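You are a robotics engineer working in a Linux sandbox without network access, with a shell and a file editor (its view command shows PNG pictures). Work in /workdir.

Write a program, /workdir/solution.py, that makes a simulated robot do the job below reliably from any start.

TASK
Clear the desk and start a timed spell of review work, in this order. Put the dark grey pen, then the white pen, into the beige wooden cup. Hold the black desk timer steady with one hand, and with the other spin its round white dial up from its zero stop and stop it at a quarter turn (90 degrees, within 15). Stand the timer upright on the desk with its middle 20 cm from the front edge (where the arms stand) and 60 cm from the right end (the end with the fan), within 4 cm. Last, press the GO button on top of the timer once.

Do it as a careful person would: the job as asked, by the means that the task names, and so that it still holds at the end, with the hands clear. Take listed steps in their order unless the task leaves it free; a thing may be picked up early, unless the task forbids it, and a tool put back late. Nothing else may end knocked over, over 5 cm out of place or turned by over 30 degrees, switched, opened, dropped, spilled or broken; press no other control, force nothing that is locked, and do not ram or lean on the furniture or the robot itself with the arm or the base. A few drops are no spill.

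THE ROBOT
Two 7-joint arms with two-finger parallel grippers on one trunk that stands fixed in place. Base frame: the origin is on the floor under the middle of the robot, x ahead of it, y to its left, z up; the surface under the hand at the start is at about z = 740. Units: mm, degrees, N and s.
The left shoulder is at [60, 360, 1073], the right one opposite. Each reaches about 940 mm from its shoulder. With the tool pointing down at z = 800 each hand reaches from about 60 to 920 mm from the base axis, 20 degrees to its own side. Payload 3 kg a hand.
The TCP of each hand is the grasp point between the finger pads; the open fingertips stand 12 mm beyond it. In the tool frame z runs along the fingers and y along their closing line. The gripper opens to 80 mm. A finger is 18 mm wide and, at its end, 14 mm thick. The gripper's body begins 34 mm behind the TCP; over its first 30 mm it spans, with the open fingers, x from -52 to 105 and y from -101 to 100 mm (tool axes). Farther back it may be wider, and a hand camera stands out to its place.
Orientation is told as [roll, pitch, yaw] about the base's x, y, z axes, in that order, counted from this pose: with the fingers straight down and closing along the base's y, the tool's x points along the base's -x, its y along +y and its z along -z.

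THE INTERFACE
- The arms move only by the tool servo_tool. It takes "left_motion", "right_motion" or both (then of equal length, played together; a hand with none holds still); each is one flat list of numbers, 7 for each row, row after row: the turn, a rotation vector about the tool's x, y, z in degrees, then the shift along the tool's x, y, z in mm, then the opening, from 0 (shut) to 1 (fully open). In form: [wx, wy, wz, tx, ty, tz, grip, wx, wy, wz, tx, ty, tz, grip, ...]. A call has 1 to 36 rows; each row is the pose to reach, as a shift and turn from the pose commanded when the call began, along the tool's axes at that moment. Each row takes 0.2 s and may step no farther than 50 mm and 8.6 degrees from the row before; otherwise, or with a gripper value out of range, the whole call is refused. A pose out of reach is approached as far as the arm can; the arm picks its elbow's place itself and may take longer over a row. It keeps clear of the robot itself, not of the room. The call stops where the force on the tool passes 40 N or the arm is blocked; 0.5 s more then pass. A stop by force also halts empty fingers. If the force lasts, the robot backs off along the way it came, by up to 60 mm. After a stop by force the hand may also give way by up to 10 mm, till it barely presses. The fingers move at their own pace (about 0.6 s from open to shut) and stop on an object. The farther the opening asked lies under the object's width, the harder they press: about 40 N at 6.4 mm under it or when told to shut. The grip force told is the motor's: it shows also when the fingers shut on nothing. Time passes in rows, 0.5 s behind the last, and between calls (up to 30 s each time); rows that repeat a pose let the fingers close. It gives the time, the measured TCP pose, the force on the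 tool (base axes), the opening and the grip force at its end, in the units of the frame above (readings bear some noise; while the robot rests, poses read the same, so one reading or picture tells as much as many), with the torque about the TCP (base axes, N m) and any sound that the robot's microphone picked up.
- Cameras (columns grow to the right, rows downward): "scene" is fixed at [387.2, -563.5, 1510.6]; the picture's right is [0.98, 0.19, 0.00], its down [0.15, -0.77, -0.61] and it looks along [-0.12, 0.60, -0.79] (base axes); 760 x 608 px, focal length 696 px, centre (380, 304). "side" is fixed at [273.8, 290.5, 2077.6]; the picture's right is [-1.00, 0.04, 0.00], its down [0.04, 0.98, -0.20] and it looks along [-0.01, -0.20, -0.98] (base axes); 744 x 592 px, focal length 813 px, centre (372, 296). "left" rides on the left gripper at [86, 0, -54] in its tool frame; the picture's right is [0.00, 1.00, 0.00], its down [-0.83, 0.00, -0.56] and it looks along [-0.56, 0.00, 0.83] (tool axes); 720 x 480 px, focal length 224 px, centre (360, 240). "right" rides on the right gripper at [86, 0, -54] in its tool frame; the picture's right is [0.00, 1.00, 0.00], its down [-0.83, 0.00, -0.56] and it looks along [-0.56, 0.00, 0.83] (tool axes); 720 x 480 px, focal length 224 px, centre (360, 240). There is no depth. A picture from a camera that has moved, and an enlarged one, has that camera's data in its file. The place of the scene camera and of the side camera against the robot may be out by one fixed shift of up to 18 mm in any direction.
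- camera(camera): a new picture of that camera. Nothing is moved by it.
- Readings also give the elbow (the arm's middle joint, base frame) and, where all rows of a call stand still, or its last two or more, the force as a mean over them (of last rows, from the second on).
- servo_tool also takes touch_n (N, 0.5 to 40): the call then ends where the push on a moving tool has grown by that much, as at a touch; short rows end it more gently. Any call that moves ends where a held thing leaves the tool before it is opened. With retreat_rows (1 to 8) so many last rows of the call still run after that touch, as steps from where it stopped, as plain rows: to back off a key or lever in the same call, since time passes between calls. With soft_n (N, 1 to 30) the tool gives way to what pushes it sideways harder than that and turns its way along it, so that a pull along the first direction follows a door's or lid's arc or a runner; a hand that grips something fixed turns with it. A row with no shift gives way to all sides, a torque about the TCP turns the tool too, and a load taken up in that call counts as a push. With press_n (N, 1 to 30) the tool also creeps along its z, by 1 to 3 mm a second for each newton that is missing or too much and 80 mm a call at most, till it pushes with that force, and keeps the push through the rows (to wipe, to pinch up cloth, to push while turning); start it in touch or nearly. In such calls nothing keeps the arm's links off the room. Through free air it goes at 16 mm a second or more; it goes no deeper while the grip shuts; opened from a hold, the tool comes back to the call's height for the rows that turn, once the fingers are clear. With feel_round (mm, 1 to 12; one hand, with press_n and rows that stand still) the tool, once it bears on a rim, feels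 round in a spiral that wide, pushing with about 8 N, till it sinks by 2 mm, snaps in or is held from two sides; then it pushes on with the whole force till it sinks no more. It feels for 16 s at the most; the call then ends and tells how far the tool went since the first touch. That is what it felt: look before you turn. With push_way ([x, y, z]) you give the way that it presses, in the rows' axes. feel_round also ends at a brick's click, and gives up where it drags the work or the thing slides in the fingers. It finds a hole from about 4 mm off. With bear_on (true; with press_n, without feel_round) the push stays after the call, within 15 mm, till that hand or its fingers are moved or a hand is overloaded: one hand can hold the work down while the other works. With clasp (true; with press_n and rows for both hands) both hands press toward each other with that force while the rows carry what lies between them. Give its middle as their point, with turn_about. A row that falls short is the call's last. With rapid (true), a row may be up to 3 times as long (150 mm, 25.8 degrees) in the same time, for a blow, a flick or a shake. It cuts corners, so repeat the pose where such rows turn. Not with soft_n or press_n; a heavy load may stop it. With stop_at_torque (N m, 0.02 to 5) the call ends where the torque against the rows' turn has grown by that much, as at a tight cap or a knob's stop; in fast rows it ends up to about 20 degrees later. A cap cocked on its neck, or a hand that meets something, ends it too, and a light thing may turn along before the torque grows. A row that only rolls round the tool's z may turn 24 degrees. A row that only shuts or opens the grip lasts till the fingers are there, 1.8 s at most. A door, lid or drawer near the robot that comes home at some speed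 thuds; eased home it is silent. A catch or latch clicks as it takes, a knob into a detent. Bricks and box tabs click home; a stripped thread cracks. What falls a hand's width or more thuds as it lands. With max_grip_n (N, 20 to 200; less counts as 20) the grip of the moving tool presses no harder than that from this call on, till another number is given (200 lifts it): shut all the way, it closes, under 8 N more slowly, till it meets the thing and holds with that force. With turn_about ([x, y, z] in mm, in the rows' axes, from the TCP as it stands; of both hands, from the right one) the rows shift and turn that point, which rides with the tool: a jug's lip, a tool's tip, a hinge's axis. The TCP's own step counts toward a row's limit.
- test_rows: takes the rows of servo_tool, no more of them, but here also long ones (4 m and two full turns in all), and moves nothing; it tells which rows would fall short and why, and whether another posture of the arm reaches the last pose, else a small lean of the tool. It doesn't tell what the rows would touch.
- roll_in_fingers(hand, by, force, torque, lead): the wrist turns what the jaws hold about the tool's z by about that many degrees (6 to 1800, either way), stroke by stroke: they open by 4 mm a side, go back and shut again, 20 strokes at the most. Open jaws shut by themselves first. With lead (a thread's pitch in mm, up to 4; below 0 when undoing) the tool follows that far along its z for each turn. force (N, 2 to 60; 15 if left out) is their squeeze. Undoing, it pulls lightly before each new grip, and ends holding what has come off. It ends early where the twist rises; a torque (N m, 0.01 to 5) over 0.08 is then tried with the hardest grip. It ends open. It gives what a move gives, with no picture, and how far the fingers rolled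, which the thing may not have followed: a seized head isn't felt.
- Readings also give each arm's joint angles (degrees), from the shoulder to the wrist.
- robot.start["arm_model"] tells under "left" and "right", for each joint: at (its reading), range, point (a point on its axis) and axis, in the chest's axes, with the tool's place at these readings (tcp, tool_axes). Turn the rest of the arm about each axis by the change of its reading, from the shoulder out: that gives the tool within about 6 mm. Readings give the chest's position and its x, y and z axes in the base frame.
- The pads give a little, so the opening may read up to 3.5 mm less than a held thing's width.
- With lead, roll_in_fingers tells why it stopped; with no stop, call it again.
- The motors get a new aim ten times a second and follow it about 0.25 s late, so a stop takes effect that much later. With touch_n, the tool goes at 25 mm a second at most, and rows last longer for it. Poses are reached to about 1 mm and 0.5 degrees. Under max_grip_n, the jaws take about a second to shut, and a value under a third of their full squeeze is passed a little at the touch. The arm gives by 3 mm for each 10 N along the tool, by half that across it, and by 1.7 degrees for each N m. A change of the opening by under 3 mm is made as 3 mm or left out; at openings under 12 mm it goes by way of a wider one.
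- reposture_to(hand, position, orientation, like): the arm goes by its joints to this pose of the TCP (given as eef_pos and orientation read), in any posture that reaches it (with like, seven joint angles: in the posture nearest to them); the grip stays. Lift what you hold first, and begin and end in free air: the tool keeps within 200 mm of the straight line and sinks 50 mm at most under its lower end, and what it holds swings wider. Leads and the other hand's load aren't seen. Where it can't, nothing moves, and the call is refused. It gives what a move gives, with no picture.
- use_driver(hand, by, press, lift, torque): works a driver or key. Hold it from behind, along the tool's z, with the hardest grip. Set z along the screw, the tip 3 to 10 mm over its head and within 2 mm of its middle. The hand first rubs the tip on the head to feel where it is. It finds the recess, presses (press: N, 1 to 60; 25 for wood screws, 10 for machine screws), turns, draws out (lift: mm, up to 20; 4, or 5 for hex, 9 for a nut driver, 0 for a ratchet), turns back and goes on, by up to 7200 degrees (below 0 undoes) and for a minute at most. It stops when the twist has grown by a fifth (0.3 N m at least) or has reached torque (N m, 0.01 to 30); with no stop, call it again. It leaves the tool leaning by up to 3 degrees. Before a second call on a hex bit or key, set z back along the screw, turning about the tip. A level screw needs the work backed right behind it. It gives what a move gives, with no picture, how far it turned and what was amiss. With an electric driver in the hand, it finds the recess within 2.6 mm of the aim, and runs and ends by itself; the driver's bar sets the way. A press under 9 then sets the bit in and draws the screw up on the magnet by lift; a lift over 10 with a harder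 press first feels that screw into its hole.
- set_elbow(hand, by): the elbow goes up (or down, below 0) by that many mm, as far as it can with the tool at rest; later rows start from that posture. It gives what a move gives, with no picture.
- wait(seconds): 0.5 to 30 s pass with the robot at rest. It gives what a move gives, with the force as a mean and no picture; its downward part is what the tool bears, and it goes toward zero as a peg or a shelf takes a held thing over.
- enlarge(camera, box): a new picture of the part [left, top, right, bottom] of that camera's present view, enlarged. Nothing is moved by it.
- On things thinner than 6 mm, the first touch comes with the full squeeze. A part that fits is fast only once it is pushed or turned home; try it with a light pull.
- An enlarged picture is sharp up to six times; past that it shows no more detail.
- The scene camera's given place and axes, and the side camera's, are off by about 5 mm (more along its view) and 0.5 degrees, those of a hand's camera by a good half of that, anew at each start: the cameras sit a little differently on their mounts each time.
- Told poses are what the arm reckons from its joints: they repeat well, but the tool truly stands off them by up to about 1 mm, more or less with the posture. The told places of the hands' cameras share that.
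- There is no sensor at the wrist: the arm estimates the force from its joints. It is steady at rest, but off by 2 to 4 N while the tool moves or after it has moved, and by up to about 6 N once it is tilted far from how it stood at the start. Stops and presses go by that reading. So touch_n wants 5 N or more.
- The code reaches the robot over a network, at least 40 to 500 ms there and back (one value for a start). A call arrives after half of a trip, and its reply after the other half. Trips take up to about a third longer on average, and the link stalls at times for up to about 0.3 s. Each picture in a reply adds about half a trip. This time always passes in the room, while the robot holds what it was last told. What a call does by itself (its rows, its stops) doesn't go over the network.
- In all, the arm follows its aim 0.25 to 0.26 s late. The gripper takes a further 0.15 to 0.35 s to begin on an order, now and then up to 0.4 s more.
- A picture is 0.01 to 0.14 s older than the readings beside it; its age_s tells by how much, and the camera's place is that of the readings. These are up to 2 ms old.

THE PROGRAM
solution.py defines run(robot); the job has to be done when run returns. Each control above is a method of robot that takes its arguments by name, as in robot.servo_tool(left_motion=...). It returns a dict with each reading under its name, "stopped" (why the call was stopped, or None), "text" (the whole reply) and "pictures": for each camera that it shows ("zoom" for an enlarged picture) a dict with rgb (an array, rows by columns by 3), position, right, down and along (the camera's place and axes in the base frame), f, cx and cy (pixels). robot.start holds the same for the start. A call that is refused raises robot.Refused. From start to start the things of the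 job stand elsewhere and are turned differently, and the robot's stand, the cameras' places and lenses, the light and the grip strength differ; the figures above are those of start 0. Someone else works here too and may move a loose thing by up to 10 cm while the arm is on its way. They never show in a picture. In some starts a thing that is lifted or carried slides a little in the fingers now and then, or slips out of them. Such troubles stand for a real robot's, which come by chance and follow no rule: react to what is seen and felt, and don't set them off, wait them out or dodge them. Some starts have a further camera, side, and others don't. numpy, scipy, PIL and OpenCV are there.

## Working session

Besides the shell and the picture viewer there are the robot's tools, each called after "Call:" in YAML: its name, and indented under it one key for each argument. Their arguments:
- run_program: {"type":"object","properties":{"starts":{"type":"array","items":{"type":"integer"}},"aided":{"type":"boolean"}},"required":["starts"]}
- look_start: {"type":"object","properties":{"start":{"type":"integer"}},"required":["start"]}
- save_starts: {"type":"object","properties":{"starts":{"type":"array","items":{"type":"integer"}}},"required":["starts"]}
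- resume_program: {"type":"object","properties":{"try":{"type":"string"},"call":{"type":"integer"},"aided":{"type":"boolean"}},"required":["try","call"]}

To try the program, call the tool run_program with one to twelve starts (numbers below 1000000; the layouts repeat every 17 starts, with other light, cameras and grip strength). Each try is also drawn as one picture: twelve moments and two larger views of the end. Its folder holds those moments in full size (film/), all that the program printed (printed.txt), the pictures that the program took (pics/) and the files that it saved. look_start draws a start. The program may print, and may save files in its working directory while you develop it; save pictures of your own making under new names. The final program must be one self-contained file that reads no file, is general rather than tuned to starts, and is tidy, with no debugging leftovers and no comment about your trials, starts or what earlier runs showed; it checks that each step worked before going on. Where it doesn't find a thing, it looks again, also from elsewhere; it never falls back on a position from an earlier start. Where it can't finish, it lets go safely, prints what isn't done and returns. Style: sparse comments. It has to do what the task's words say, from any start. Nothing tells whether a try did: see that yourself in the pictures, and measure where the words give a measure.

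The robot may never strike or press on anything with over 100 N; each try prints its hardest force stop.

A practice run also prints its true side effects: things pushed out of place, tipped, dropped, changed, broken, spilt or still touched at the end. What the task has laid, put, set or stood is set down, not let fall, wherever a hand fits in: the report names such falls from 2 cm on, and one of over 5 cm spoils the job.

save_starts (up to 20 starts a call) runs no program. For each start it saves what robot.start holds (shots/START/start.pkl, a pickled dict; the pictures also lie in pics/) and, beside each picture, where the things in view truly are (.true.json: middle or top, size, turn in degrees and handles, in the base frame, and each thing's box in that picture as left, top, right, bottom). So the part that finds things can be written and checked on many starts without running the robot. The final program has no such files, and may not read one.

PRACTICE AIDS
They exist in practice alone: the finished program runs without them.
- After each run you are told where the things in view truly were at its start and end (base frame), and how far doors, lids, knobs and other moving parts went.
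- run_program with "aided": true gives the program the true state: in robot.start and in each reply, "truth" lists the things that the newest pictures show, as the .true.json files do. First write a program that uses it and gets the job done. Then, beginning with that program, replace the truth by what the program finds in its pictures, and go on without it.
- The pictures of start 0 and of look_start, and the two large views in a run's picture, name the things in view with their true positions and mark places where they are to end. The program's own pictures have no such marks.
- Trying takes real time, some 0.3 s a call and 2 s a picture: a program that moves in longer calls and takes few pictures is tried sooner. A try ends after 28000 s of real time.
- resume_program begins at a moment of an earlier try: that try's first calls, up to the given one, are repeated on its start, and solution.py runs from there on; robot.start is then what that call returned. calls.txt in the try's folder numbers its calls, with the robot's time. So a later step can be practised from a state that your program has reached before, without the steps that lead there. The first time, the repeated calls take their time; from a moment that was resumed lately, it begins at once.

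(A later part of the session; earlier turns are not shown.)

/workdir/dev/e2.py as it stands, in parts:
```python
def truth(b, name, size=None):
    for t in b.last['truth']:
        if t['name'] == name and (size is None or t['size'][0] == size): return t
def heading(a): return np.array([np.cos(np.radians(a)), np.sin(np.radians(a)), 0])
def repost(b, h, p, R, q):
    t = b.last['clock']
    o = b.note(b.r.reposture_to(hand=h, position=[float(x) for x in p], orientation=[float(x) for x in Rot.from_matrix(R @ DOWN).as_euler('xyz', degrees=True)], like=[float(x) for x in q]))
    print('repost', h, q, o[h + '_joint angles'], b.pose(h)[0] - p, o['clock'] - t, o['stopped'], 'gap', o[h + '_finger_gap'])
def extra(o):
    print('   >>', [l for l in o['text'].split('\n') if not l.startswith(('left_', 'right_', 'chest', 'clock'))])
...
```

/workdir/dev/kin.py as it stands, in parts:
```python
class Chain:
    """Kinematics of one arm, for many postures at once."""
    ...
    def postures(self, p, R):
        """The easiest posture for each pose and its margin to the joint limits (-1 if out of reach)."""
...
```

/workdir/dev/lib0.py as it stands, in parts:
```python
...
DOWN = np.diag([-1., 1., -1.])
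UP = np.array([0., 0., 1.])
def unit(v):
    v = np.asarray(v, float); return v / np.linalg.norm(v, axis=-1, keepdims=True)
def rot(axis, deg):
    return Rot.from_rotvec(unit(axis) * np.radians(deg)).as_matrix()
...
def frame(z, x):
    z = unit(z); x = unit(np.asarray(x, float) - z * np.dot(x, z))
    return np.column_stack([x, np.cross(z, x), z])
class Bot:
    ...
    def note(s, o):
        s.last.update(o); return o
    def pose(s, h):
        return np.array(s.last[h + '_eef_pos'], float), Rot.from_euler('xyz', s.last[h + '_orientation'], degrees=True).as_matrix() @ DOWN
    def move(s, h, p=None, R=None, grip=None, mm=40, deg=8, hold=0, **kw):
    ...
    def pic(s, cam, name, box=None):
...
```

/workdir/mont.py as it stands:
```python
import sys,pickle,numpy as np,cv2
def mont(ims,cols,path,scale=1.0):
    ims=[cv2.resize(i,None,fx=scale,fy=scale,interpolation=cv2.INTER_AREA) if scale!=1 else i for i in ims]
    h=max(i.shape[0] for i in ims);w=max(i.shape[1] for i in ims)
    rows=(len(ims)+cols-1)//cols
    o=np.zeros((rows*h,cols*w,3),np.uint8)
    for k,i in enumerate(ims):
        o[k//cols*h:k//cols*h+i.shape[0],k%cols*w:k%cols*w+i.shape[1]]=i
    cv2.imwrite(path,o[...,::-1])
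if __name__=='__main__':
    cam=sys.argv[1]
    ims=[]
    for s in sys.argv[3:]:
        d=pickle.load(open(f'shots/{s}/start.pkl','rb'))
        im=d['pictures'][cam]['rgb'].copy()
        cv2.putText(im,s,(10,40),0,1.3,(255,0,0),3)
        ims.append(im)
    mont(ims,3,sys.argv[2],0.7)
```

View /workdir/runs/003_start0/film.png

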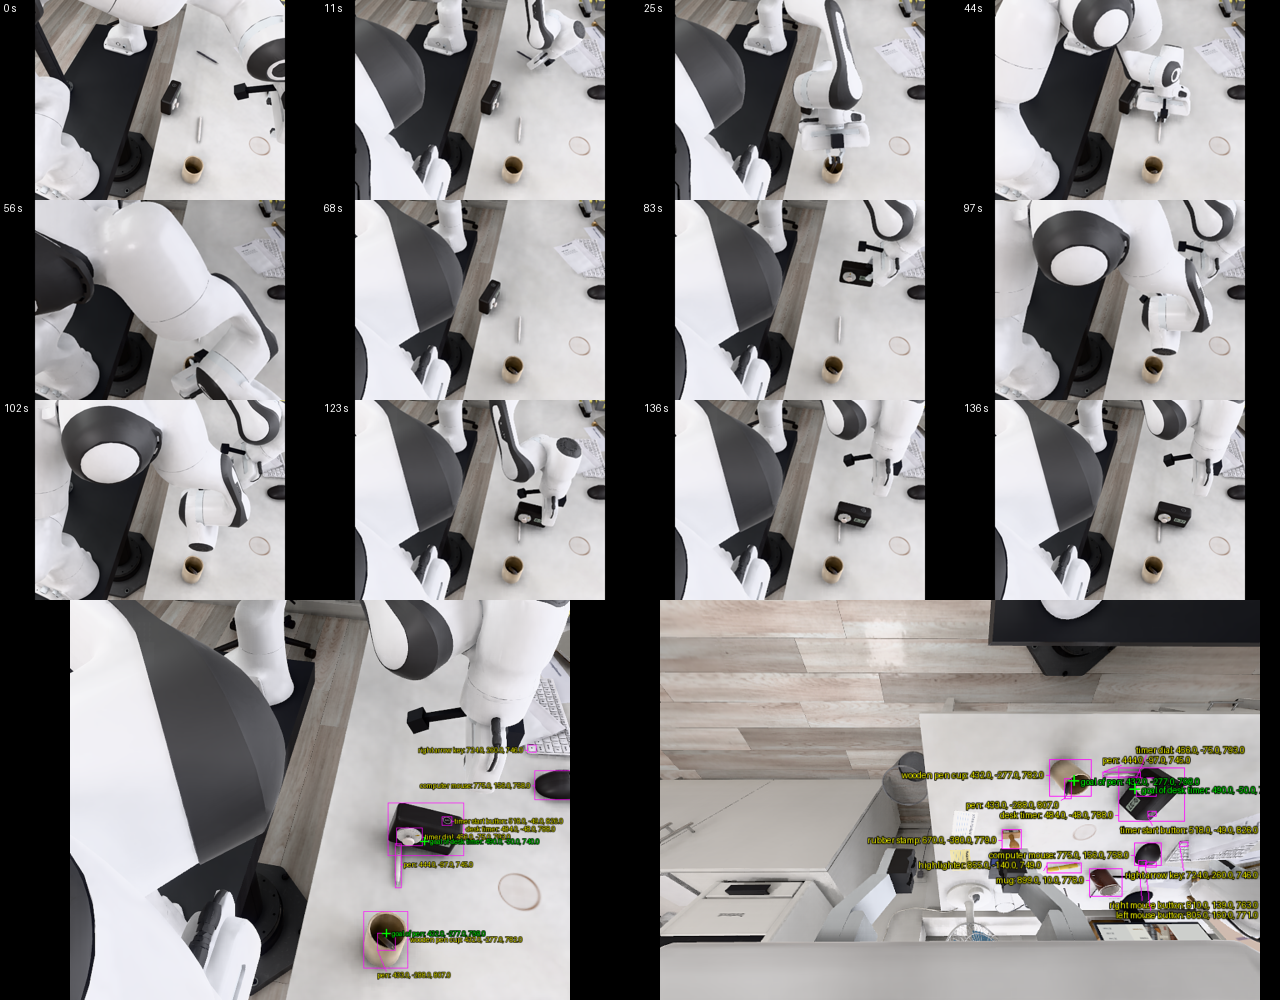

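```bash
cd /workdir && python3 - <<'E'
from mont import mont
import cv2
r='runs/003_start0/'
mont([cv2.imread(r+n+'.png')[...,::-1] for n in ['left_hover','left_held','left_overcup','right_hover','timer_hover','dial0z','dial1','dial1l','press0']],3,'v/m.png',0.75)
E
```

```text
(no output)
```

View /workdir/v/m.png

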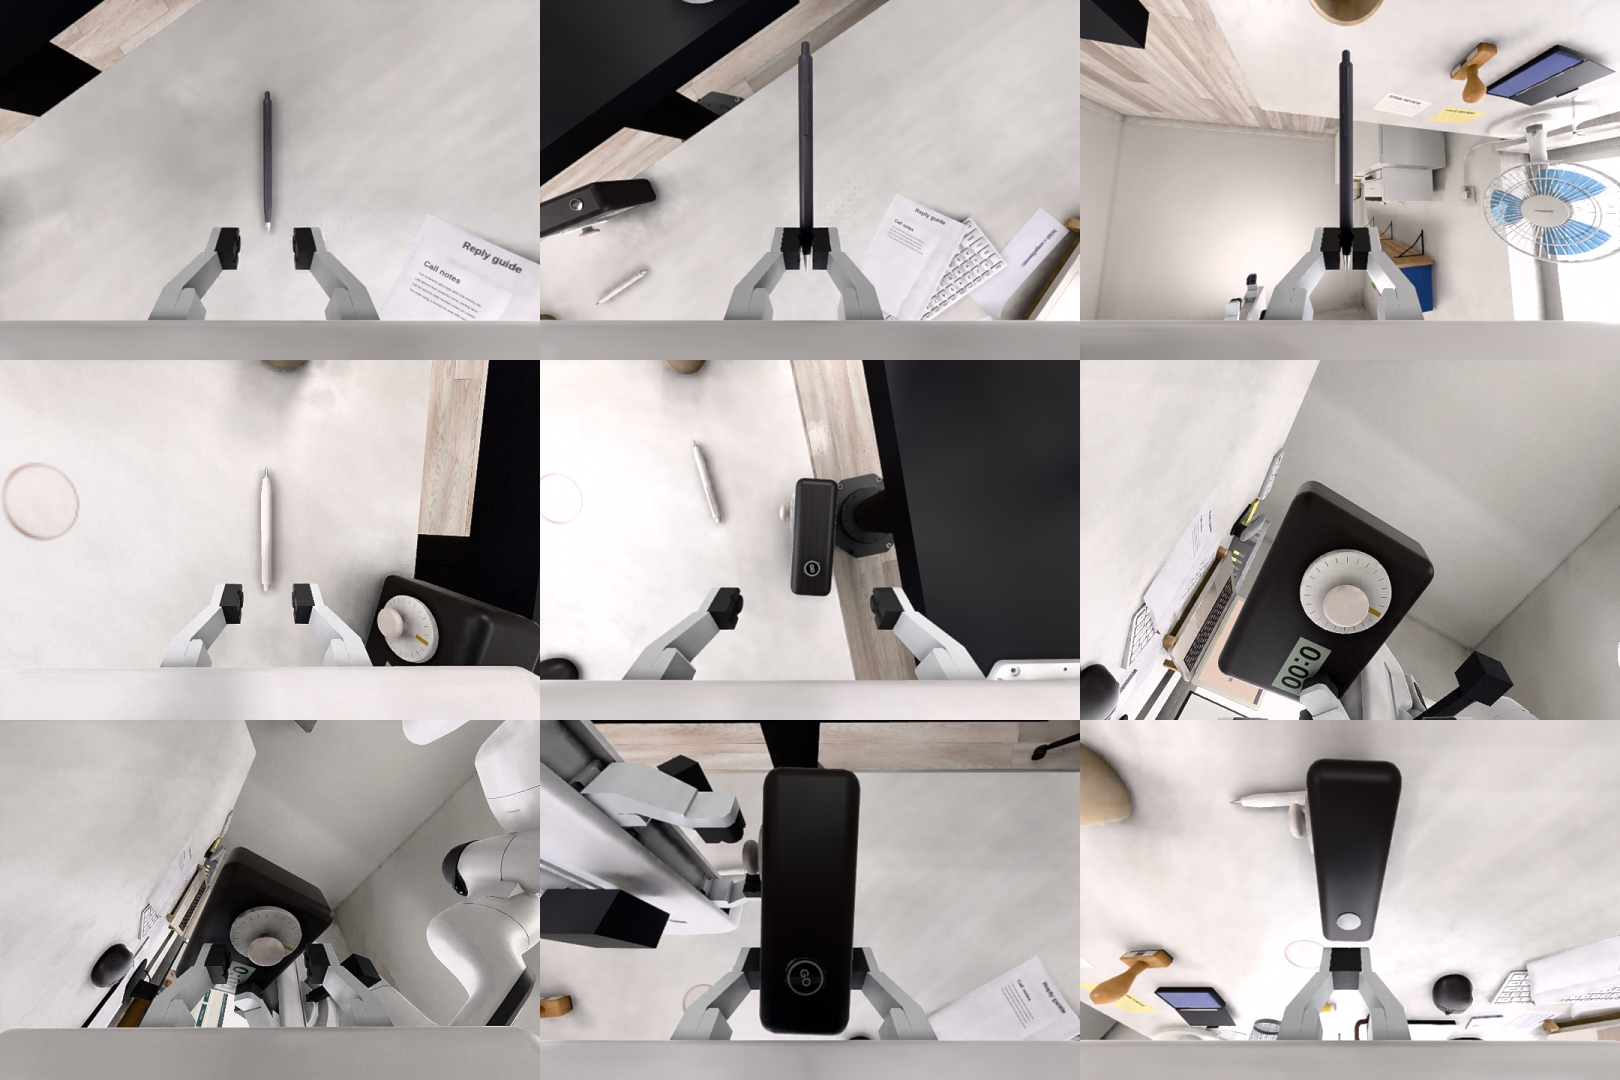

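```bash
cd /workdir/dev && cat > t2.py <<'E'
def hand_boxes(gap):
    g = gap / 2
    return np.array([
        [-9, 9, g, g + 14, -7, 12], [-9, 9, -g - 14, -g, -7, 12],
        [-11, 11, g + 5, g + 26, -34, -7], [-11, 11, -g - 26, -g - 5, -34, -7],
        [-21, 21, -102, 102, -112, -34],
        [-52, -21, -18, 18, -82, -44],
        [74, 111, -14, 14, -83, -48], [21, 74, -6, 6, -98, -70],
        [-46, 46, -46, 46, -260, -92], [-70, 0, 20, 92, -155, -108], [-8, 8, -102, -40, -126, -108]], float).reshape(-1, 3, 2)
def pts(boxes, step=6):
    out = []
    for b in boxes:
        g = np.stack(np.meshgrid(*[np.linspace(l, h, int((h - l) / step) + 2) for l, h in b], indexing='ij'), -1)
        m = np.ones(g.shape[:3], bool); m[1:-1, 1:-1, 1:-1] = 0
        out.append(g[m])
    return np.vstack(out)
def dist(boxes, P):
    d = np.maximum(boxes[:, None, :, 0] - P, P - boxes[:, None, :, 1])
    return (np.linalg.norm(np.maximum(d, 0), axis=2) + np.minimum(d.max(2), 0)).min()
D = hand_boxes(40)
for flip in (1, -1):
  for t, u, z in ((0, 20, 64), (0, 30, 64), (0, 40, 64), (15, 30, 64), (15, 40, 64), (30, 35, 64), (30, 42, 64), (45, 42, 63)):
    tt = np.radians(t)
    R = frame([-np.sin(tt), 0, -np.cos(tt)], [-flip, 0, 0])
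    P = pts(hand_boxes(45)) @ R.T + [u, 0, z]
    row = []
    for a in range(0, 360, 15):
        Rd = frame([0, 1, 0], [np.cos(np.radians(a)), 0, np.sin(np.radians(a))])
        row.append(dist(D, (P - [-28, -46, 44]) @ Rd))
    print(flip, t, u, ' '.join('%3d' % x for x in row))
print('          ', ' '.join('%3d' % x for x in range(0, 360, 15)))
E
cat lib0.py kin.py t2.py > /tmp/t.py && python3 /tmp/t.py
cat > e3.py <<'E'
def run(robot):
    b = Bot(robot); C = {h: Chain(robot.start, h) for h in ('left', 'right')}
    T = truth(b, 'desk timer'); cup = np.array(truth(b, 'wooden pen cup')['centre'])
    u = heading(T['yaw']); v = np.cross(UP, u); foot = np.array([*T['centre'][:2], 740.]); TR = np.column_stack([u, v, UP])
    b.move('left', [330, 480, 1150], DOWN)
    def view(h, at, along, down, dist, name, box):
        along = unit(along); down = unit(np.asarray(down, float) - along * np.dot(down, along))
        Rc = np.column_stack([np.cross(down, along), down, along])
        R = Rc @ np.array([[0, 1, 0], [-.827, 0, -.5625], [-.5625, 0, .827]]); R = frame(R[:, 2], R[:, 0])
        p = np.asarray(at) - along * dist - R @ [86, 0, -54]
        q, m = C[h].postures(p, R); print(name, m, p)
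        if m[0] > 0:
            repost(b, h, p, R, q[0]); b.pic(h, name, box)
    view('right', cup + [0, 0, 43], -UP, [1, 0, 0], 200, 'cup_top', [300, 200, 420, 280])
    b.move('right', [300, -560, 1150], DOWN)
    t = np.radians(30)
    Rl = frame([-np.sin(t), 0, -np.cos(t)], [-1, 0, 0]); gl = np.array([42, 0, 64.])
    R = TR @ Rl; g = foot + TR @ gl
    q, m = C['left'].postures(g + 100 * UP, R); print(m)
    repost(b, 'left', g + 100 * UP, R, q[0])
    def dial(s):
        b.r.camera; o = b.note(robot.camera(camera='left')); d = truth(b, 'timer dial'); print('DIAL', s, d and d['now'], truth(b, 'desk timer'))
    extra(b.move('left', g, R, touch_n=6)); dial('down'); extra(b.move('left', grip=0)); dial('gripped')
    b.move('left', g + 130 * UP, R, mm=20); dial('lifted')
    foot = np.array([480, 60, 860.]); TR = np.eye(3)
    b.move('left', foot + gl, Rl, mm=25, deg=6); dial('moved')
    b.note(robot.wait(seconds=20)); dial('waited')
    b.move('left', foot + gl, rot([0, 1, 0], -20) @ Rl, deg=4); dial('rot-20')
    b.move('left', foot + gl, Rl, deg=4); dial('rot0')
    view('right', foot + [0, -22, 42], [0, 1, 0], [0, 0, 1], 230, 'front', [270, 180, 450, 300])
    b.move('right', b.pose('right')[0] + [0, -50, 0])
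    knob = foot + [-28, -46, 44]
    R = frame([0, 1, 0], [-1, 0, 0]); R2 = R @ rot([0, 0, 1], 90)
    q, m = C['right'].postures(knob - [0, 80, 0], R); print(m, C['right'].postures(knob, R2))
    b.move('right', grip=.5); repost(b, 'right', knob - [0, 80, 0], R, q[0])
    b.move('left', foot + gl, rot([0, 0, 1], 55) @ Rl)
    b.pic('right', 'sideview', [240, 80, 480, 240])
    b.move('left', foot + gl, Rl)
    b.move('right', knob - [0, 20, 0], R)
    b.pic('right', 'dial0z', [270, 200, 450, 320]);  b.pic('left', 'dial0l', [200, 100, 440, 260]); dial('before')
E
(cat lib0.py kin.py; sed '/^def run/,$d' e2.py; cat e3.py) > ../solution.py
```

```text
1 0 20   6  19  -1  -8  -8  -8   5   5  -8 -20 -20 -15   5  19  12   5   8   7   5   5  -8 -20 -20 -15
1 0 30  16  17  -6  -8  -8  -3  15   8 -11 -20 -20  -7  15  23  12  12  13  10  15   8 -11 -20 -20  -7
1 0 40  26  15  -8  -8  -8   4  19   8 -10 -19 -15   0  25  23  16  19  18  18  19   8 -10 -19 -15   0
1 15 30  25   9  -8  -8  -8  15  12   2 -12 -20 -12   8  25  26  19  22  21  15  12   2 -12 -20 -12   8
1 15 40  33   6  -8  -8  -1  22  19   2  -9 -19  -5  18  35  29  26  29  26  22  19   2  -9 -19  -5  18
1 30 35  24  -1  -8  -8   9  19  16  -1 -10 -15   2  23  40  33  31  34  27  19  16  -1 -10 -15   2  23
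1 30 42  24   0  -8  -8  15  24  18   0  -8 -10   8  29  44  37  37  39  32  24  18   0  -8 -10   8  29
1 45 42  14  -3  -8   1  25  24   9   0  -4  -5  18  39  46  43  45  41  32  24   9   0  -4  -5  18  39
-1 0 20   6  19  -1  -8  -8  -8   5   5  -8 -20 -20 -15   5  19  12   5   8   7   5   5  -8 -20 -20 -15
-1 0 30  16  17  -6  -8  -8  -3  15   8 -11 -20 -20  -7  15  23  12  12  13  10  15   8 -11 -20 -20  -7
-1 0 40  26  15  -8  -8  -8   4  17   8 -10 -19 -15   0  25  23  16  19  18  18  19   8 -10 -19 -15   0
-1 15 30  25   9  -8  -8  -8  15  12   2 -12 -20 -12   8  25  26  19  22  21  15  12   2 -12 -20 -12   8
-1 15 40  33   6  -8  -8  -1  22  19   2  -9 -19  -5  18  35  29  26  29  26  22  19   2  -9 -19  -5  18
-1 30 35  24  -1  -8  -8   9  19  16  -1 -10 -15   2  23  40  33  31  34  27  19  16  -1 -10 -15   2  23
-1 30 42  24   0  -8  -8  15  24  18   0  -8 -10   8  29  44  37  37  39  32  24  18   0  -8 -10   8  29
-1 45 42  14  -3  -8   1  25  24   9   0  -4  -5  18  39  46  43  45  41  32  24   9   0  -4  -5  18  39
             0  15  30  45  60  75  90 105 120 135 150 165 180 195 210 225 240 255 270 285 300 315 330 345
```

Call:
run_program:
  starts: [0]
  aided: true

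```text
start 0: the program ran to its end; ended at 63 s after 31 calls; force stops 0; side effects: timer tipped; desk timer was let fall 4 cm into its place; picture: runs/004_start0/film.png
truly, at the start (base frame, mm): pen middle [450.0, 327.0, 744.0], turned 147.0 degrees; wooden pen cup middle [432.0, -277.0, 782.0], turned 150.0 degrees; pen middle [446.0, -96.0, 745.0], turned 91.0 degrees; desk timer middle [316.0, 10.0, 782.0], turned 78.0 degrees; timer dial middle [338.0, -23.0, 784.0], turned to 0.0 degrees (shut 0.0, open 300.0); desk front strip top [420.0, 250.0, 740.0], turned -90.0 degrees; timer start button middle [322.0, 39.0, 823.0], slid to -0.0 (shut 0.0, open 2.0); rubber stamp middle [670.0, -380.0, 779.0], turned -85.0 degrees; right arrow key middle [724.0, 260.0, 746.0], slid to -0.0 (shut 0.0, open 1.0); right shift key middle [743.0, 261.0, 747.0], slid to -0.0 (shut 0.0, open 1.0); up arrow key middle [741.0, 283.0, 747.0], slid to -0.0 (shut 0.0, open 1.0); ink pad middle [804.0, -380.0, 746.0], turned -90.0 degrees; note sheet middle [702.0, 369.0, 749.0], its own corners [[685.0, 261.0, 743.0], [803.0, 326.0, 752.0], [719.0, 477.0, 752.0], [602.0, 411.0, 741.0]], 100% lying open; highlighter middle [855.0, -140.0, 749.0], turned -75.0 degrees; booklet middle [693.0, 382.0, 747.0], its own corners [[689.0, 256.0, 743.0], [696.0, 260.0, 745.0], [584.0, 438.0, 740.0], [578.0, 434.0, 740.0]], 52% lying open; enter key middle [762.0, 268.0, 748.0], slid to -0.0 (shut 0.0, open 1.0)
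truly, at the end (base frame, mm): pen middle [450.0, 327.0, 744.0], turned 147.0 degrees; wooden pen cup middle [432.0, -277.0, 782.0], turned 150.0 degrees; pen middle [446.0, -96.0, 745.0], turned 91.0 degrees; desk timer middle [381.0, 91.0, 776.0], turned 70.0 degrees; timer dial middle [372.0, 58.0, 754.0], turned to 0.3 degrees (shut 0.0, open 300.0); desk front strip top [420.0, 250.0, 740.0], turned -90.0 degrees; timer start button middle [430.0, 104.0, 769.0], slid to -0.0 (shut 0.0, open 2.0); computer mouse middle [775.0, 156.0, 758.0], turned -77.0 degrees; right arrow key middle [724.0, 260.0, 746.0], slid to -0.0 (shut 0.0, open 1.0); left mouse button middle [805.0, 160.0, 771.0], slid to -0.0 (shut 0.0, open 1.0); right mouse button middle [810.0, 139.0, 763.0], slid to -0.0 (shut 0.0, open 1.0); scroll wheel middle [813.0, 148.0, 762.0], turned to 0.0 degrees (shut 0.0, open 360.0); down arrow key middle [722.0, 281.0, 746.0], slid to -0.0 (shut 0.0, open 1.0); right shift key middle [743.0, 261.0, 747.0], slid to -0.0 (shut 0.0, open 1.0); up arrow key middle [741.0, 283.0, 747.0], slid to -0.0 (shut 0.0, open 1.0); enter key middle [762.0, 268.0, 748.0], slid to -0.0 (shut 0.0, open 1.0)
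truly, parts that move: timer dial turns from 0 (shut) to 300 (open) degrees: 0 at the start, 0 to 0.3 on the way, 0.3 at the end; timer start button slides from 0 (shut) to 2 (open) mm: -0 at the start, -0 to -0 on the way, -0 at the end; right arrow key slides from 0 (shut) to 1 (open) mm: -0 at the start, -0 to -0 on the way, -0 at the end; right shift key slides from 0 (shut) to 1 (open) mm: -0 at the start, -0 to -0 on the way, -0 at the end; up arrow key slides from 0 (shut) to 1 (open) mm: -0 at the start, -0 to -0 on the way, -0 at the end; enter key slides from 0 (shut) to 1 (open) mm: -0 at the start, -0 to -0 on the way, -0 at the end; left mouse button slides from 0 (shut) to 1 (open) mm: -0 at the start, -0 to -0 on the way, -0 at the end; right mouse button slides from 0 (shut) to 1 (open) mm: -0 at the start, -0 to -0 on the way, -0 at the end
.7, -0.4, 0.7] T [-0.01, -0.19, -0.12] gap 0.0 30.6 q [31.8, 25.7, -3.9, 103.4, 15.5, 78.4, 20.9] None pics [] t 22.4
DIAL moved 0.3 {'name': 'desk timer', 'centre': [381.0, 91.0, 776.0], 'size': [125.0, 45.0, 83.0], 'yaw': 70.0, 'tilt': 90, 'foot_top_z': [740.0, 811.0]}
DIAL waited 0.3 {'name': 'desk timer', 'centre': [381.0, 91.0, 776.0], 'size': [125.0, 45.0, 83.0], 'yaw': 70.0, 'tilt': 90, 'foot_top_z': [740.0, 811.0]}
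left err [ 0.6 -0.4  0.2] [-0.22  0.3   0.1 ] F [0.5, 1.6, 0.7] T [-0.26, -0.09, -0.03] gap 0.0 30.7 q [36.6, 16.0, -5.1, 118.8, 8.1, 54.4, 26.2] None pics [] t 45.2
DIAL rot-20 0.3 {'name': 'desk timer', 'centre': [381.0, 91.0, 776.0], 'size': [125.0, 45.0, 83.0], 'yaw': 70.0, 'tilt': 90, 'foot_top_z': [740.0, 811.0]}
left err [-1.  0.  1.] [ 0.05 -0.1   0.43] F [-1.2, -0.6, 0.6] T [-0.01, -0.18, -0.03] gap 0.0 31.0 q [31.5, 25.6, -3.5, 103.4, 15.4, 78.5, 20.8] None pics [] t 47.1
DIAL rot0 0.3 {'name': 'desk timer', 'centre': [381.0, 91.0, 776.0], 'size': [125.0, 45.0, 83.0], 'yaw': 70.0, 'tilt': 90, 'foot_top_z': [740.0, 811.0]}
front [31.07] [480.   -98.98 942.74]
repost right [  19.08    2.95    0.24  142.93   83.48   51.74 -137.61] [19.0, 2.8, 0.4, 143.0, 83.4, 51.6, -137.5] [ 0.2  -0.42  0.16] 4.600000000000001 None gap 80.0
right err [-0.8  0.6 -0.1] [-0.  -0.1  0. ] F [2.5, 1.2, -2.4] T [0.45, 0.41, 0.0] gap 80.0 0.0 q [15.2, 0.9, -3.1, 145.3, 78.3, 55.6, -138.9] None pics [] t 53.0
[31.79] (array([[ 21.87,  24.26,   2.6 , 137.52, 112.87,  81.68,  16.33]]), array([36.48]))
right err [ 0.1 -0.1 -0.1] [0.08 0.   0.06] F [2.4, 0.9, -2.1] T [0.43, 0.41, 0.01] gap 39.9 0.0 q [15.2, 0.9, -3.1, 145.3, 78.2, 55.6, -138.8] None pics [] t 54.3
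repost right [ 11.26  21.92   2.01 142.21 102.44  85.73 -74.66] [11.1, 21.8, 2.1, 142.2, 102.2, 85.5, -74.3] [-0.1 -0.6  0.1] 2.3000000000000043 None gap 39.9
left err [ 0.6 -0.2 -0.1] [ 0.35 -0.1  -0.43] F [-0.7, 0.6, 0.6] T [-0.18, 0.01, -0.07] gap 0.0 31.0 q [31.2, 15.6, -5.8, 121.8, 39.1, 54.8, 54.5] None pics [] t 58.7
left err [ 0.2  0.6 -0.4] [0.05 0.3  0.09] F [-0.6, 0.1, 0.5] T [-0.13, -0.19, -0.02] gap 0.0 31.2 q [32.4, 26.1, -4.7, 102.9, 15.9, 79.0, 20.7] None pics [] t 61.0
right err [-0.1  0.1 -0.4] [-0.4 -0.3  0.2] F [2.9, 1.5, -1.9] T [0.52, 0.24, 0.04] gap 39.9 0.0 q [15.0, 23.9, 6.7, 138.9, 109.9, 81.7, -74.5] None pics [] t 62.0
DIAL before 0.3 {'name': 'desk timer', 'centre': [381.0, 91.0, 776.0], 'size': [125.0, 45.0, 83.0], 'yaw': 70.0, 'tilt': 90, 'foot_top_z': [740.0, 811.0]}
```

```bash
cd /workdir && cat > pr.sh <<'E'
sed -e "s/\"[a-z]* joints allow[^\"]*\"//; s/the commanded pose.*//; s/pics \[\]//; s/'size.*'yaw'/yaw/; s/'moves.*'now'/now/; s/ q \[[^]]*\]//" $1/printed.txt | grep -v '>> \[\]' | cut -c1-250
E
sh pr.sh runs/004_start0 | head -16; cat runs/004_start0/calls.txt | head -16 | tr '\n' ';'
```

```text
left err [-0.6 -0.1 -0.7] [ 0.3 -0.2  0.1] F [-0.6, -1.6, 1.1] T [0.24, -0.19, -0.03] gap 80.0 0.1 None  t 2.4
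cup_top [48.14] [ 472.74 -277.    931.98]
repost right [  9.     9.94   0.09 125.86   5.2   78.12   6.48] [7.1, 9.8, 2.0, 126.1, 4.9, 77.9, 6.5] [-0.24 -0.1   0.02] 1.3000000000000003 None gap 80.0
right err [1.3 1.9 1.2] [ 0.3  0.3 -0. ] F [-0.6, -0.2, 0.8] T [0.1, 0.08, 0.01] gap 80.0 0.2 None  t 7.4
[15.85]
repost left [ 48.6   -7.37  -0.71 158.15  67.5   25.89  64.59] [46.3, -7.4, 1.7, 158.2, 68.3, 25.9, 64.2] [-0.33  0.12 -0.4 ] 2.6999999999999993 None gap 80.0
left err [ 0.17 -0.28  0.  ] [ 0.2 -0.  -0. ] F [-0.6, 0.6, 1.0] T [-0.05, 0.04, 0.09] gap 80.0 0.0 None  t 14.8
DIAL down 0.0 {'name': 'desk timer', 'centre': [316.0, 10.0, 782.0], yaw: 78.0, 'tilt': 0, 'foot_top_z': [740.0, 823.0]}
left err [0.2 0.1 0.1] [-0.4  0.2  0. ] F [-1.6, 0.6, -1.1] T [-0.24, -0.09, -0.01] gap 44.7 40.0 None  t 16.8
DIAL gripped 0.0 {'name': 'desk timer', 'centre': [316.0, 10.0, 782.0], yaw: 78.0, 'tilt': 0, 'foot_top_z': [740.0, 823.0]}
left err [ -0.43  -0.28 -12.7 ] [-0.25 -0.1  -0.09] F [-0.6, 1.2, -0.4] T [-0.28, 0.02, -0.13] gap 18.1 0.0 stopped in row 7 (left hand): the held thing left the tool; 
DIAL lifted 0.3 {'name': 'desk timer', 'centre': [381.0, 90.0, 776.0], yaw: 70.0, 'tilt': 90, 'foot_top_z': [740.0, 812.0]}
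left err [-0.7  0.7  0. ] [ 0.   -0.1   0.17] F [-0.7, -0.4, 0.7] T [-0.01, -0.19, -0.12] gap 0.0 30.6 None  t 22.4
DIAL moved 0.3 {'name': 'desk timer', 'centre': [381.0, 91.0, 776.0], yaw: 70.0, 'tilt': 90, 'foot_top_z': [740.0, 811.0]}
DIAL waited 0.3 {'name': 'desk timer', 'centre': [381.0, 91.0, 776.0], yaw: 70.0, 'tilt': 90, 'foot_top_z': [740.0, 811.0]}
left err [ 0.6 -0.4  0.2] [-0.22  0.3   0.1 ] F [0.5, 1.6, 0.7] T [-0.26, -0.09, -0.03] gap 0.0 30.7 None  t 45.2
1 2.4 s servo_tool;2 3.7 s reposture_to;3 3.9 s enlarge;4 7.4 s servo_tool;5 10.1 s reposture_to;6 14.8 s servo_tool;7 14.9 s camera;8 16.8 s servo_tool;9 16.9 s camera;10 18.9 s servo_tool;11 19.1 s camera;12 22.4 s servo_tool;13 22.6 s camera;14 43.3 s wait;15 43.5 s camera;16 45.2 s servo_tool;
```

```bash
cd /workdir/dev && cat > e4.py <<'E'
def run(robot):
    b = Bot(robot); C = {h: Chain(robot.start, h) for h in ('left', 'right')}
    b.move('right', [300, -560, 1150], DOWN)
    def state(s):
        o = b.note(robot.camera(camera='left')); d = truth(b, 'timer dial'); T = truth(b, 'desk timer')
        print('STATE', s, d and d['now'], T and (T['centre'], T['yaw'], T['tilt'], T['foot_top_z']), b.last['left_finger_gap'], b.last['left_finger_force'], b.last['left_force'], b.last['clock'])
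    first = True
    for tilt, gu in ((0, 0), (0, 30), (30, 42), (30, 35), (15, 30)):
        T = truth(b, 'desk timer')
        if T['tilt'] > 10: break
        u = heading(T['yaw']); v = np.cross(UP, u); foot = np.array([*T['centre'][:2], 740.]); TR = np.column_stack([u, v, UP])
        t = np.radians(tilt)
        Rl = frame([-np.sin(t), 0, -np.cos(t)], [-1, 0, 0]); gl = np.array([gu, 0, 63.])
        R = TR @ Rl; g = foot + TR @ gl
        q, m = C['left'].postures(g + 80 * UP, R)
        repost(b, 'left', g + 80 * UP, R, q[0])
        b.move('left', g, R); b.move('left', grip=0); state(f'gripped {tilt} {gu}')
        for z in (10, 25, 45, 70, 100, 130):
            o = b.move('left', g + z * UP, R, mm=20); state(z)
            if o['stopped']: print('STATE', o['stopped']); break
        else:
            b.note(robot.wait(seconds=5)); state('waited')
            b.move('left', g + 2 * UP, R, mm=20)
        b.move('left', grip=1); b.move('left', g + 80 * UP, R); state('released')
E
(cat lib0.py kin.py; sed '/^def run/,$d' e2.py; cat e4.py) > ../solution.py
```

```text
(no output)
```

Call:
run_program:
  starts: [0,2]
  aided: true

```text
start 0: the program ran to its end; ended at 18 s after 14 calls; force stops 0; side effects: timer tipped; timer was dropped, not set down; desk timer was let fall 66 cm into its place; picture: runs/005_start0/film.png
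truly, at the start (base frame, mm): pen middle [450.0, 327.0, 744.0], turned 147.0 degrees; wooden pen cup middle [432.0, -277.0, 782.0], turned 150.0 degrees; pen middle [446.0, -96.0, 745.0], turned 91.0 degrees; desk timer middle [316.0, 10.0, 782.0], turned 78.0 degrees; timer dial middle [338.0, -23.0, 784.0], turned to 0.0 degrees (shut 0.0, open 300.0); desk front strip top [420.0, 250.0, 740.0], turned -90.0 degrees; timer start button middle [322.0, 39.0, 823.0], slid to -0.0 (shut 0.0, open 2.0); rubber stamp middle [670.0, -380.0, 779.0], turned -85.0 degrees; right arrow key middle [724.0, 260.0, 746.0], slid to -0.0 (shut 0.0, open 1.0); right shift key middle [743.0, 261.0, 747.0], slid to -0.0 (shut 0.0, open 1.0); up arrow key middle [741.0, 283.0, 747.0], slid to -0.0 (shut 0.0, open 1.0); ink pad middle [804.0, -380.0, 746.0], turned -90.0 degrees; note sheet middle [702.0, 369.0, 749.0], its own corners [[685.0, 261.0, 743.0], [803.0, 326.0, 752.0], [719.0, 477.0, 752.0], [602.0, 411.0, 741.0]], 100% lying open; highlighter middle [855.0, -140.0, 749.0], turned -75.0 degrees; booklet middle [693.0, 382.0, 747.0], its own corners [[689.0, 256.0, 743.0], [696.0, 260.0, 745.0], [584.0, 438.0, 740.0], [578.0, 434.0, 740.0]], 52% lying open; enter key middle [762.0, 268.0, 748.0], slid to -0.0 (shut 0.0, open 1.0)
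truly, at the end (base frame, mm): pen middle [450.0, 327.0, 744.0], turned 147.0 degrees; wooden pen cup middle [432.0, -277.0, 782.0], turned 150.0 degrees; pen middle [446.0, -96.0, 745.0], turned 91.0 degrees; desk timer middle [186.0, -95.0, 108.0], turned -114.0 degrees; timer dial middle [158.0, -94.0, 80.0], turned to 0.0 degrees (shut 0.0, open 300.0); desk front strip top [420.0, 250.0, 740.0], turned -90.0 degrees; timer start button middle [184.0, -53.0, 138.0], slid to -0.0 (shut 0.0, open 2.0)
truly, parts that move: timer dial turns from 0 (shut) to 300 (open) degrees: 0 at the start, 0 to 0 on the way, 0 at the end; timer start button slides from 0 (shut) to 2 (open) mm: -0 at the start, -0 to -0 on the way, -0 at the end; right arrow key slides from 0 (shut) to 1 (open) mm: -0 at the start, -0 to -0 on the way, -0 at the end; right shift key slides from 0 (shut) to 1 (open) mm: -0 at the start, -0 to -0 on the way, -0 at the end; up arrow key slides from 0 (shut) to 1 (open) mm: -0 at the start, -0 to -0 on the way, -0 at the end; enter key slides from 0 (shut) to 1 (open) mm: -0 at the start, -0 to -0 on the way, -0 at the end; quote key slides from 0 (shut) to 1 (open) mm: -0 at the start, -0 to -0 on the way, -0 at the end; left mouse button slides from 0 (shut) to 1 (open) mm: -0 at the start, -0 to -0 on the way, -0 at the end
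right err [ 0.9  0.7 -0.5] [0. 0. 0.] F [-0.4, 1.4, -0.1] T [-0.13, 0.03, 0.04] gap 80.0 0.1 q [-10.8, -49.6, -21.5, 146.6, -16.4, 81.3, -22.5] None pics [] t 3.8
repost left [ 58.86   1.18  -5.02 150.16   0.26  28.67 119.  ] [143.7, 30.4, -84.3, 146.7, 49.5, 41.3, 96.9] [-0.1  0.2 -0.2] 4.6000000000000005 None gap 80.0
left err [-0.2  0.8  0.8] [-0.1 -0.3 -0.3] F [-0.3, 1.5, 2.0] T [-0.25, -0.16, 0.01] gap 80.0 0.1 q [124.3, 35.8, -60.8, 143.7, 63.3, 34.7, 88.4] None pics [] t 9.4
left err [ 0.  -0.1 -0.7] [ 0.2  0.1 -0. ] F [0.0, 0.1, 0.5] T [-0.08, -0.17, 0.04] gap 48.9 39.9 q [124.2, 35.7, -60.6, 143.7, 63.6, 34.4, 88.2] None pics [] t 11.2
STATE gripped 0 0 -0.0 ([314.0, 11.0, 782.0], 77.0, 0, [740.0, 823.0]) 48.9 39.9 [0.0, 0.1, 0.5] 11.2
left err [ 0.2 -0.4  0.3] [-0.4 -0.   0.2] F [-0.3, 0.4, -0.8] T [-0.02, -0.04, -0.16] gap 48.9 39.8 q [125.7, 34.3, -62.9, 144.1, 61.2, 35.4, 89.1] None pics [] t 12.3
STATE 10 -0.0 ([314.0, 9.0, 792.0], 77.0, 1, [750.0, 834.0]) 48.9 39.8 [-0.3, 0.4, -0.8] 12.3
left err [ 0.2 -0.3 -0.7] [ 0.1 -0.2  0.3] F [-0.7, -0.5, -1.0] T [0.1, -0.04, -0.06] gap 48.9 39.9 q [129.0, 32.9, -66.6, 145.0, 58.2, 35.7, 91.3] None pics [] t 13.4
STATE 25 -0.0 ([314.0, 10.0, 806.0], 77.0, 0, [764.0, 847.0]) 48.9 39.9 [-0.7, -0.5, -1.0] 13.4
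left err [0.  0.1 0.3] [-0.1  0.4 -0.2] F [0.3, 0.9, 1.2] T [-0.03, 0.08, -0.16] gap 15.8 0.0 q [133.8, 30.5, -72.7, 146.1, 54.4, 37.0, 93.9] stopped in row 2 (left hand): the held thing left the tool; the commanded pose is now the measured one pics [] t 15.1
STATE 45 -0.0 ([198.0, -81.0, 117.0], 46.0, 100, [46.0, 189.0]) 15.8 0.0 [0.3, 0.9, 1.2] 15.1
STATE stopped in row 2 (left hand): the held thing left the tool; the commanded pose is now the measured one
left err [-0.1  0.2  0. ] [ 0.1  0.1 -0.1] F [-0.3, 1.1, 0.6] T [0.01, -0.07, -0.13] gap 80.0 0.1 q [133.8, 30.4, -72.7, 146.1, 54.4, 36.9, 93.9] None pics [] t 16.9
left err [ 0.6 -0.7  0.1] [-0.2  0.1 -0.3] F [-0.6, 0.6, -0.3] T [-0.1, 0.02, -0.14] gap 80.0 0.0 q [143.1, 29.1, -84.0, 146.6, 47.9, 41.0, 98.3] None pics [] t 17.7
STATE released 0.0 ([186.0, -95.0, 108.0], -114.0, 90, [46.0, 171.0]) 80.0 0.0 [-0.6, 0.6, -0.3] 17.7

start 2: the program ran to its end; ended at 120 s after 111 calls; force stops 0; side effects: none; picture: runs/005_start2/film.png
truly, at the start (base frame, mm): pen middle [417.0, 186.0, 744.0], turned -4.0 degrees; wooden pen cup middle [379.0, -327.0, 782.0], turned 125.0 degrees; pen middle [339.0, -224.0, 745.0], turned 27.0 degrees; desk timer middle [379.0, 95.0, 782.0], turned 104.0 degrees; timer dial middle [413.0, 75.0, 784.0], turned to 0.0 degrees (shut 0.0, open 300.0); desk front strip top [370.0, 250.0, 740.0], turned -90.0 degrees; timer start button middle [372.0, 124.0, 823.0], slid to -0.0 (shut 0.0, open 2.0); note sheet middle [652.0, 369.0, 749.0], its own corners [[635.0, 261.0, 743.0], [753.0, 326.0, 752.0], [669.0, 477.0, 752.0], [552.0, 411.0, 741.0]], 100% lying open; right arrow key middle [674.0, 260.0, 746.0], slid to -0.0 (shut 0.0, open 1.0); rubber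 stamp middle [620.0, -380.0, 779.0], turned -85.0 degrees; booklet middle [643.0, 382.0, 747.0], its own corners [[639.0, 256.0, 743.0], [646.0, 260.0, 745.0], [534.0, 438.0, 740.0], [528.0, 434.0, 740.0]], 52% lying open; up arrow key middle [691.0, 283.0, 747.0], slid to -0.0 (shut 0.0, open 1.0); right shift key middle [693.0, 261.0, 747.0], slid to -0.0 (shut 0.0, open 1.0); quote key middle [709.0, 294.0, 748.0], slid to -0.0 (shut 0.0, open 1.0); enter key middle [712.0, 268.0, 748.0], slid to -0.0 (shut 0.0, open 1.0); right bracket key middle [729.0, 281.0, 749.0], slid to -0.0 (shut 0.0, open 1.0)
truly, at the end (base frame, mm): pen middle [417.0, 186.0, 744.0], turned -4.0 degrees; wooden pen cup middle [379.0, -327.0, 782.0], turned 125.0 degrees; pen middle [339.0, -224.0, 745.0], turned 27.0 degrees; desk timer middle [376.0, 93.0, 782.0], turned 104.0 degrees; timer dial middle [410.0, 72.0, 784.0], turned to 0.2 degrees (shut 0.0, open 300.0); desk front strip top [370.0, 250.0, 740.0], turned -90.0 degrees; timer start button middle [368.0, 122.0, 823.0], slid to -0.0 (shut 0.0, open 2.0); right arrow key middle [674.0, 260.0, 746.0], slid to -0.0 (shut 0.0, open 1.0); down arrow key middle [672.0, 281.0, 746.0], slid to -0.0 (shut 0.0, open 1.0); right shift key middle [693.0, 261.0, 747.0], slid to -0.0 (shut 0.0, open 1.0); computer mouse middle [725.0, 156.0, 758.0], turned -77.0 degrees; up arrow key middle [691.0, 283.0, 747.0], slid to -0.0 (shut 0.0, open 1.0); enter key middle [712.0, 268.0, 748.0], slid to -0.0 (shut 0.0, open 1.0); note sheet middle [652.0, 369.0, 749.0], its own corners [[635.0, 261.0, 743.0], [753.0, 326.0, 752.0], [669.0, 477.0, 752.0], [552.0, 411.0, 741.0]], 100% lying open; left mouse button middle [755.0, 160.0, 771.0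], slid to -0.0 (shut 0.0, open 1.0); booklet middle [643.0, 382.0, 747.0], its own corners [[639.0, 256.0, 743.0], [646.0, 260.0, 745.0], [534.0, 438.0, 740.0], [528.0, 434.0, 740.0]], 52% lying open
truly, parts that move: timer dial turns from 0 (shut) to 300 (open) degrees: 0 at the start, 0 to 0.3 on the way, 0.2 at the end; timer start button slides from 0 (shut) to 2 (open) mm: -0 at the start, -0 to -0 on the way, -0 at the end; right arrow key slides from 0 (shut) to 1 (open) mm: -0 at the start, -0 to -0 on the way, -0 at the end; up arrow key slides from 0 (shut) to 1 (open) mm: -0 at the start, -0 to -0 on the way, -0 at the end; right shift key slides from 0 (shut) to 1 (open) mm: -0 at the start, -0 to -0 on the way, -0 at the end; quote key slides from 0 (shut) to 1 (open) mm: -0 at the start, -0 to -0 on the way, -0 at the end; enter key slides from 0 (shut) to 1 (open) mm: -0 at the start, -0 to -0 on the way, -0 at the end; right bracket key slides from 0 (shut) to 1 (open) mm: -0 at the start, -0 to -0 on the way, -0 at the end
68.7, -1.2, -172.1] None pics [] t 103.8
STATE gripped 15 30 0.2 ([376.0, 93.0, 782.0], 104.0, 0, [740.0, 823.0]) 44.9 35.6 [0.7, 0.3, -0.7] 103.8
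left err [ 0.36  0.39 -0.9 ] [-0.15 -0.4   0.19] F [-0.3, 0.7, -2.6] T [0.15, -0.1, 0.11] gap 44.9 35.9 q [153.6, -20.9, -135.5, 156.8, -63.0, 1.8, -178.1] None pics [] t 104.7
STATE 10 0.2 ([376.0, 93.0, 789.0], 104.0, 1, [747.0, 832.0]) 44.9 35.9 [-0.3, 0.7, -2.6] 104.7
left err [ 0.26 -0.31  0.4 ] [ 0.05  0.2  -0.19] F [1.2, -0.2, -2.9] T [0.11, 0.13, -0.01] gap 44.9 36.0 q [141.4, -20.6, -123.0, 158.4, -60.2, 4.6, -180.5] None pics [] t 105.9
STATE 25 0.2 ([376.0, 92.0, 806.0], 104.0, 0, [764.0, 848.0]) 44.9 36.0 [1.2, -0.2, -2.9] 105.9
left err [-0.34 -0.11 -0.2 ] [-0.05 -0.    0.19] F [-0.7, 0.2, -3.9] T [0.06, -0.1, -0.02] gap 44.9 35.6 q [127.1, -21.0, -107.7, 160.2, -54.3, 8.7, -185.8] None pics [] t 106.8
STATE 45 0.2 ([375.0, 93.0, 825.0], 104.0, 0, [783.0, 867.0]) 44.9 35.6 [-0.7, 0.2, -3.9] 106.8
left err [-0.24  0.19  0.4 ] [ 0.13 -0.3  -0.1 ] F [0.1, 0.6, -4.2] T [0.01, -0.01, 0.13] gap 44.9 35.8 q [111.7, -24.4, -91.4, 161.2, -51.8, 15.4, -187.5] None pics [] t 107.9
STATE 70 0.2 ([376.0, 93.0, 851.0], 104.0, 1, [808.0, 893.0]) 44.9 35.8 [0.1, 0.6, -4.2] 107.9
left err [-0.34  0.19 -0.3 ] [ 0.23  0.2  -0.1 ] F [-0.4, 1.5, -3.1] T [0.02, -0.07, 0.07] gap 44.9 35.7 q [101.0, -30.6, -79.7, 161.5, -51.3, 22.9, -187.9] None pics [] t 108.9
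STATE 100 0.2 ([376.0, 93.0, 880.0], 104.0, 0, [838.0, 922.0]) 44.9 35.7 [-0.4, 1.5, -3.1] 108.9
left err [0.96 0.09 0.  ] [-0.35  0.1   0.19] F [0.5, 0.1, -2.9] T [0.11, 0.17, 0.05] gap 44.9 35.9 q [95.4, -37.3, -72.2, 160.8, -49.1, 31.4, -189.5] None pics [] t 110.0
STATE 130 0.2 ([377.0, 93.0, 911.0], 104.0, 0, [869.0, 953.0]) 44.9 35.9 [0.5, 0.1, -2.9] 110.0
STATE waited 0.2 ([377.0, 93.0, 911.0], 104.0, 0, [869.0, 953.0]) 44.9 35.5 [0.7, 0.3, -3.2] 115.6
left err [-0.84 -0.11 -0.1 ] [ 0.15 -0.   -0.19] F [-0.5, 1.6, -2.5] T [0.02, -0.01, 0.11] gap 44.9 35.9 q [146.7, -27.3, -130.7, 153.5, -81.4, 7.0, -163.5] None pics [] t 117.8
left err [0.4 0.3 0.1] [0. 0. 0.] F [-0.3, 1.6, -0.3] T [0.04, 0.07, 0.18] gap 79.8 0.1 q [146.6, -27.3, -130.6, 153.5, -81.3, 7.0, -163.6] None pics [] t 118.9
left err [-0.34 -0.41 -0.5 ] [ 0.13 -0.1  -0.1 ] F [-0.6, 0.6, -1.2] T [-0.05, -0.02, 0.06] gap 79.8 0.0 q [108.6, -29.6, -88.7, 160.5, -57.2, 20.4, -183.8] None pics [] t 120.0
STATE released 0.2 ([376.0, 93.0, 782.0], 104.0, 0, [740.0, 823.0]) 79.8 0.0 [-0.6, 0.6, -1.2] 120.0
```

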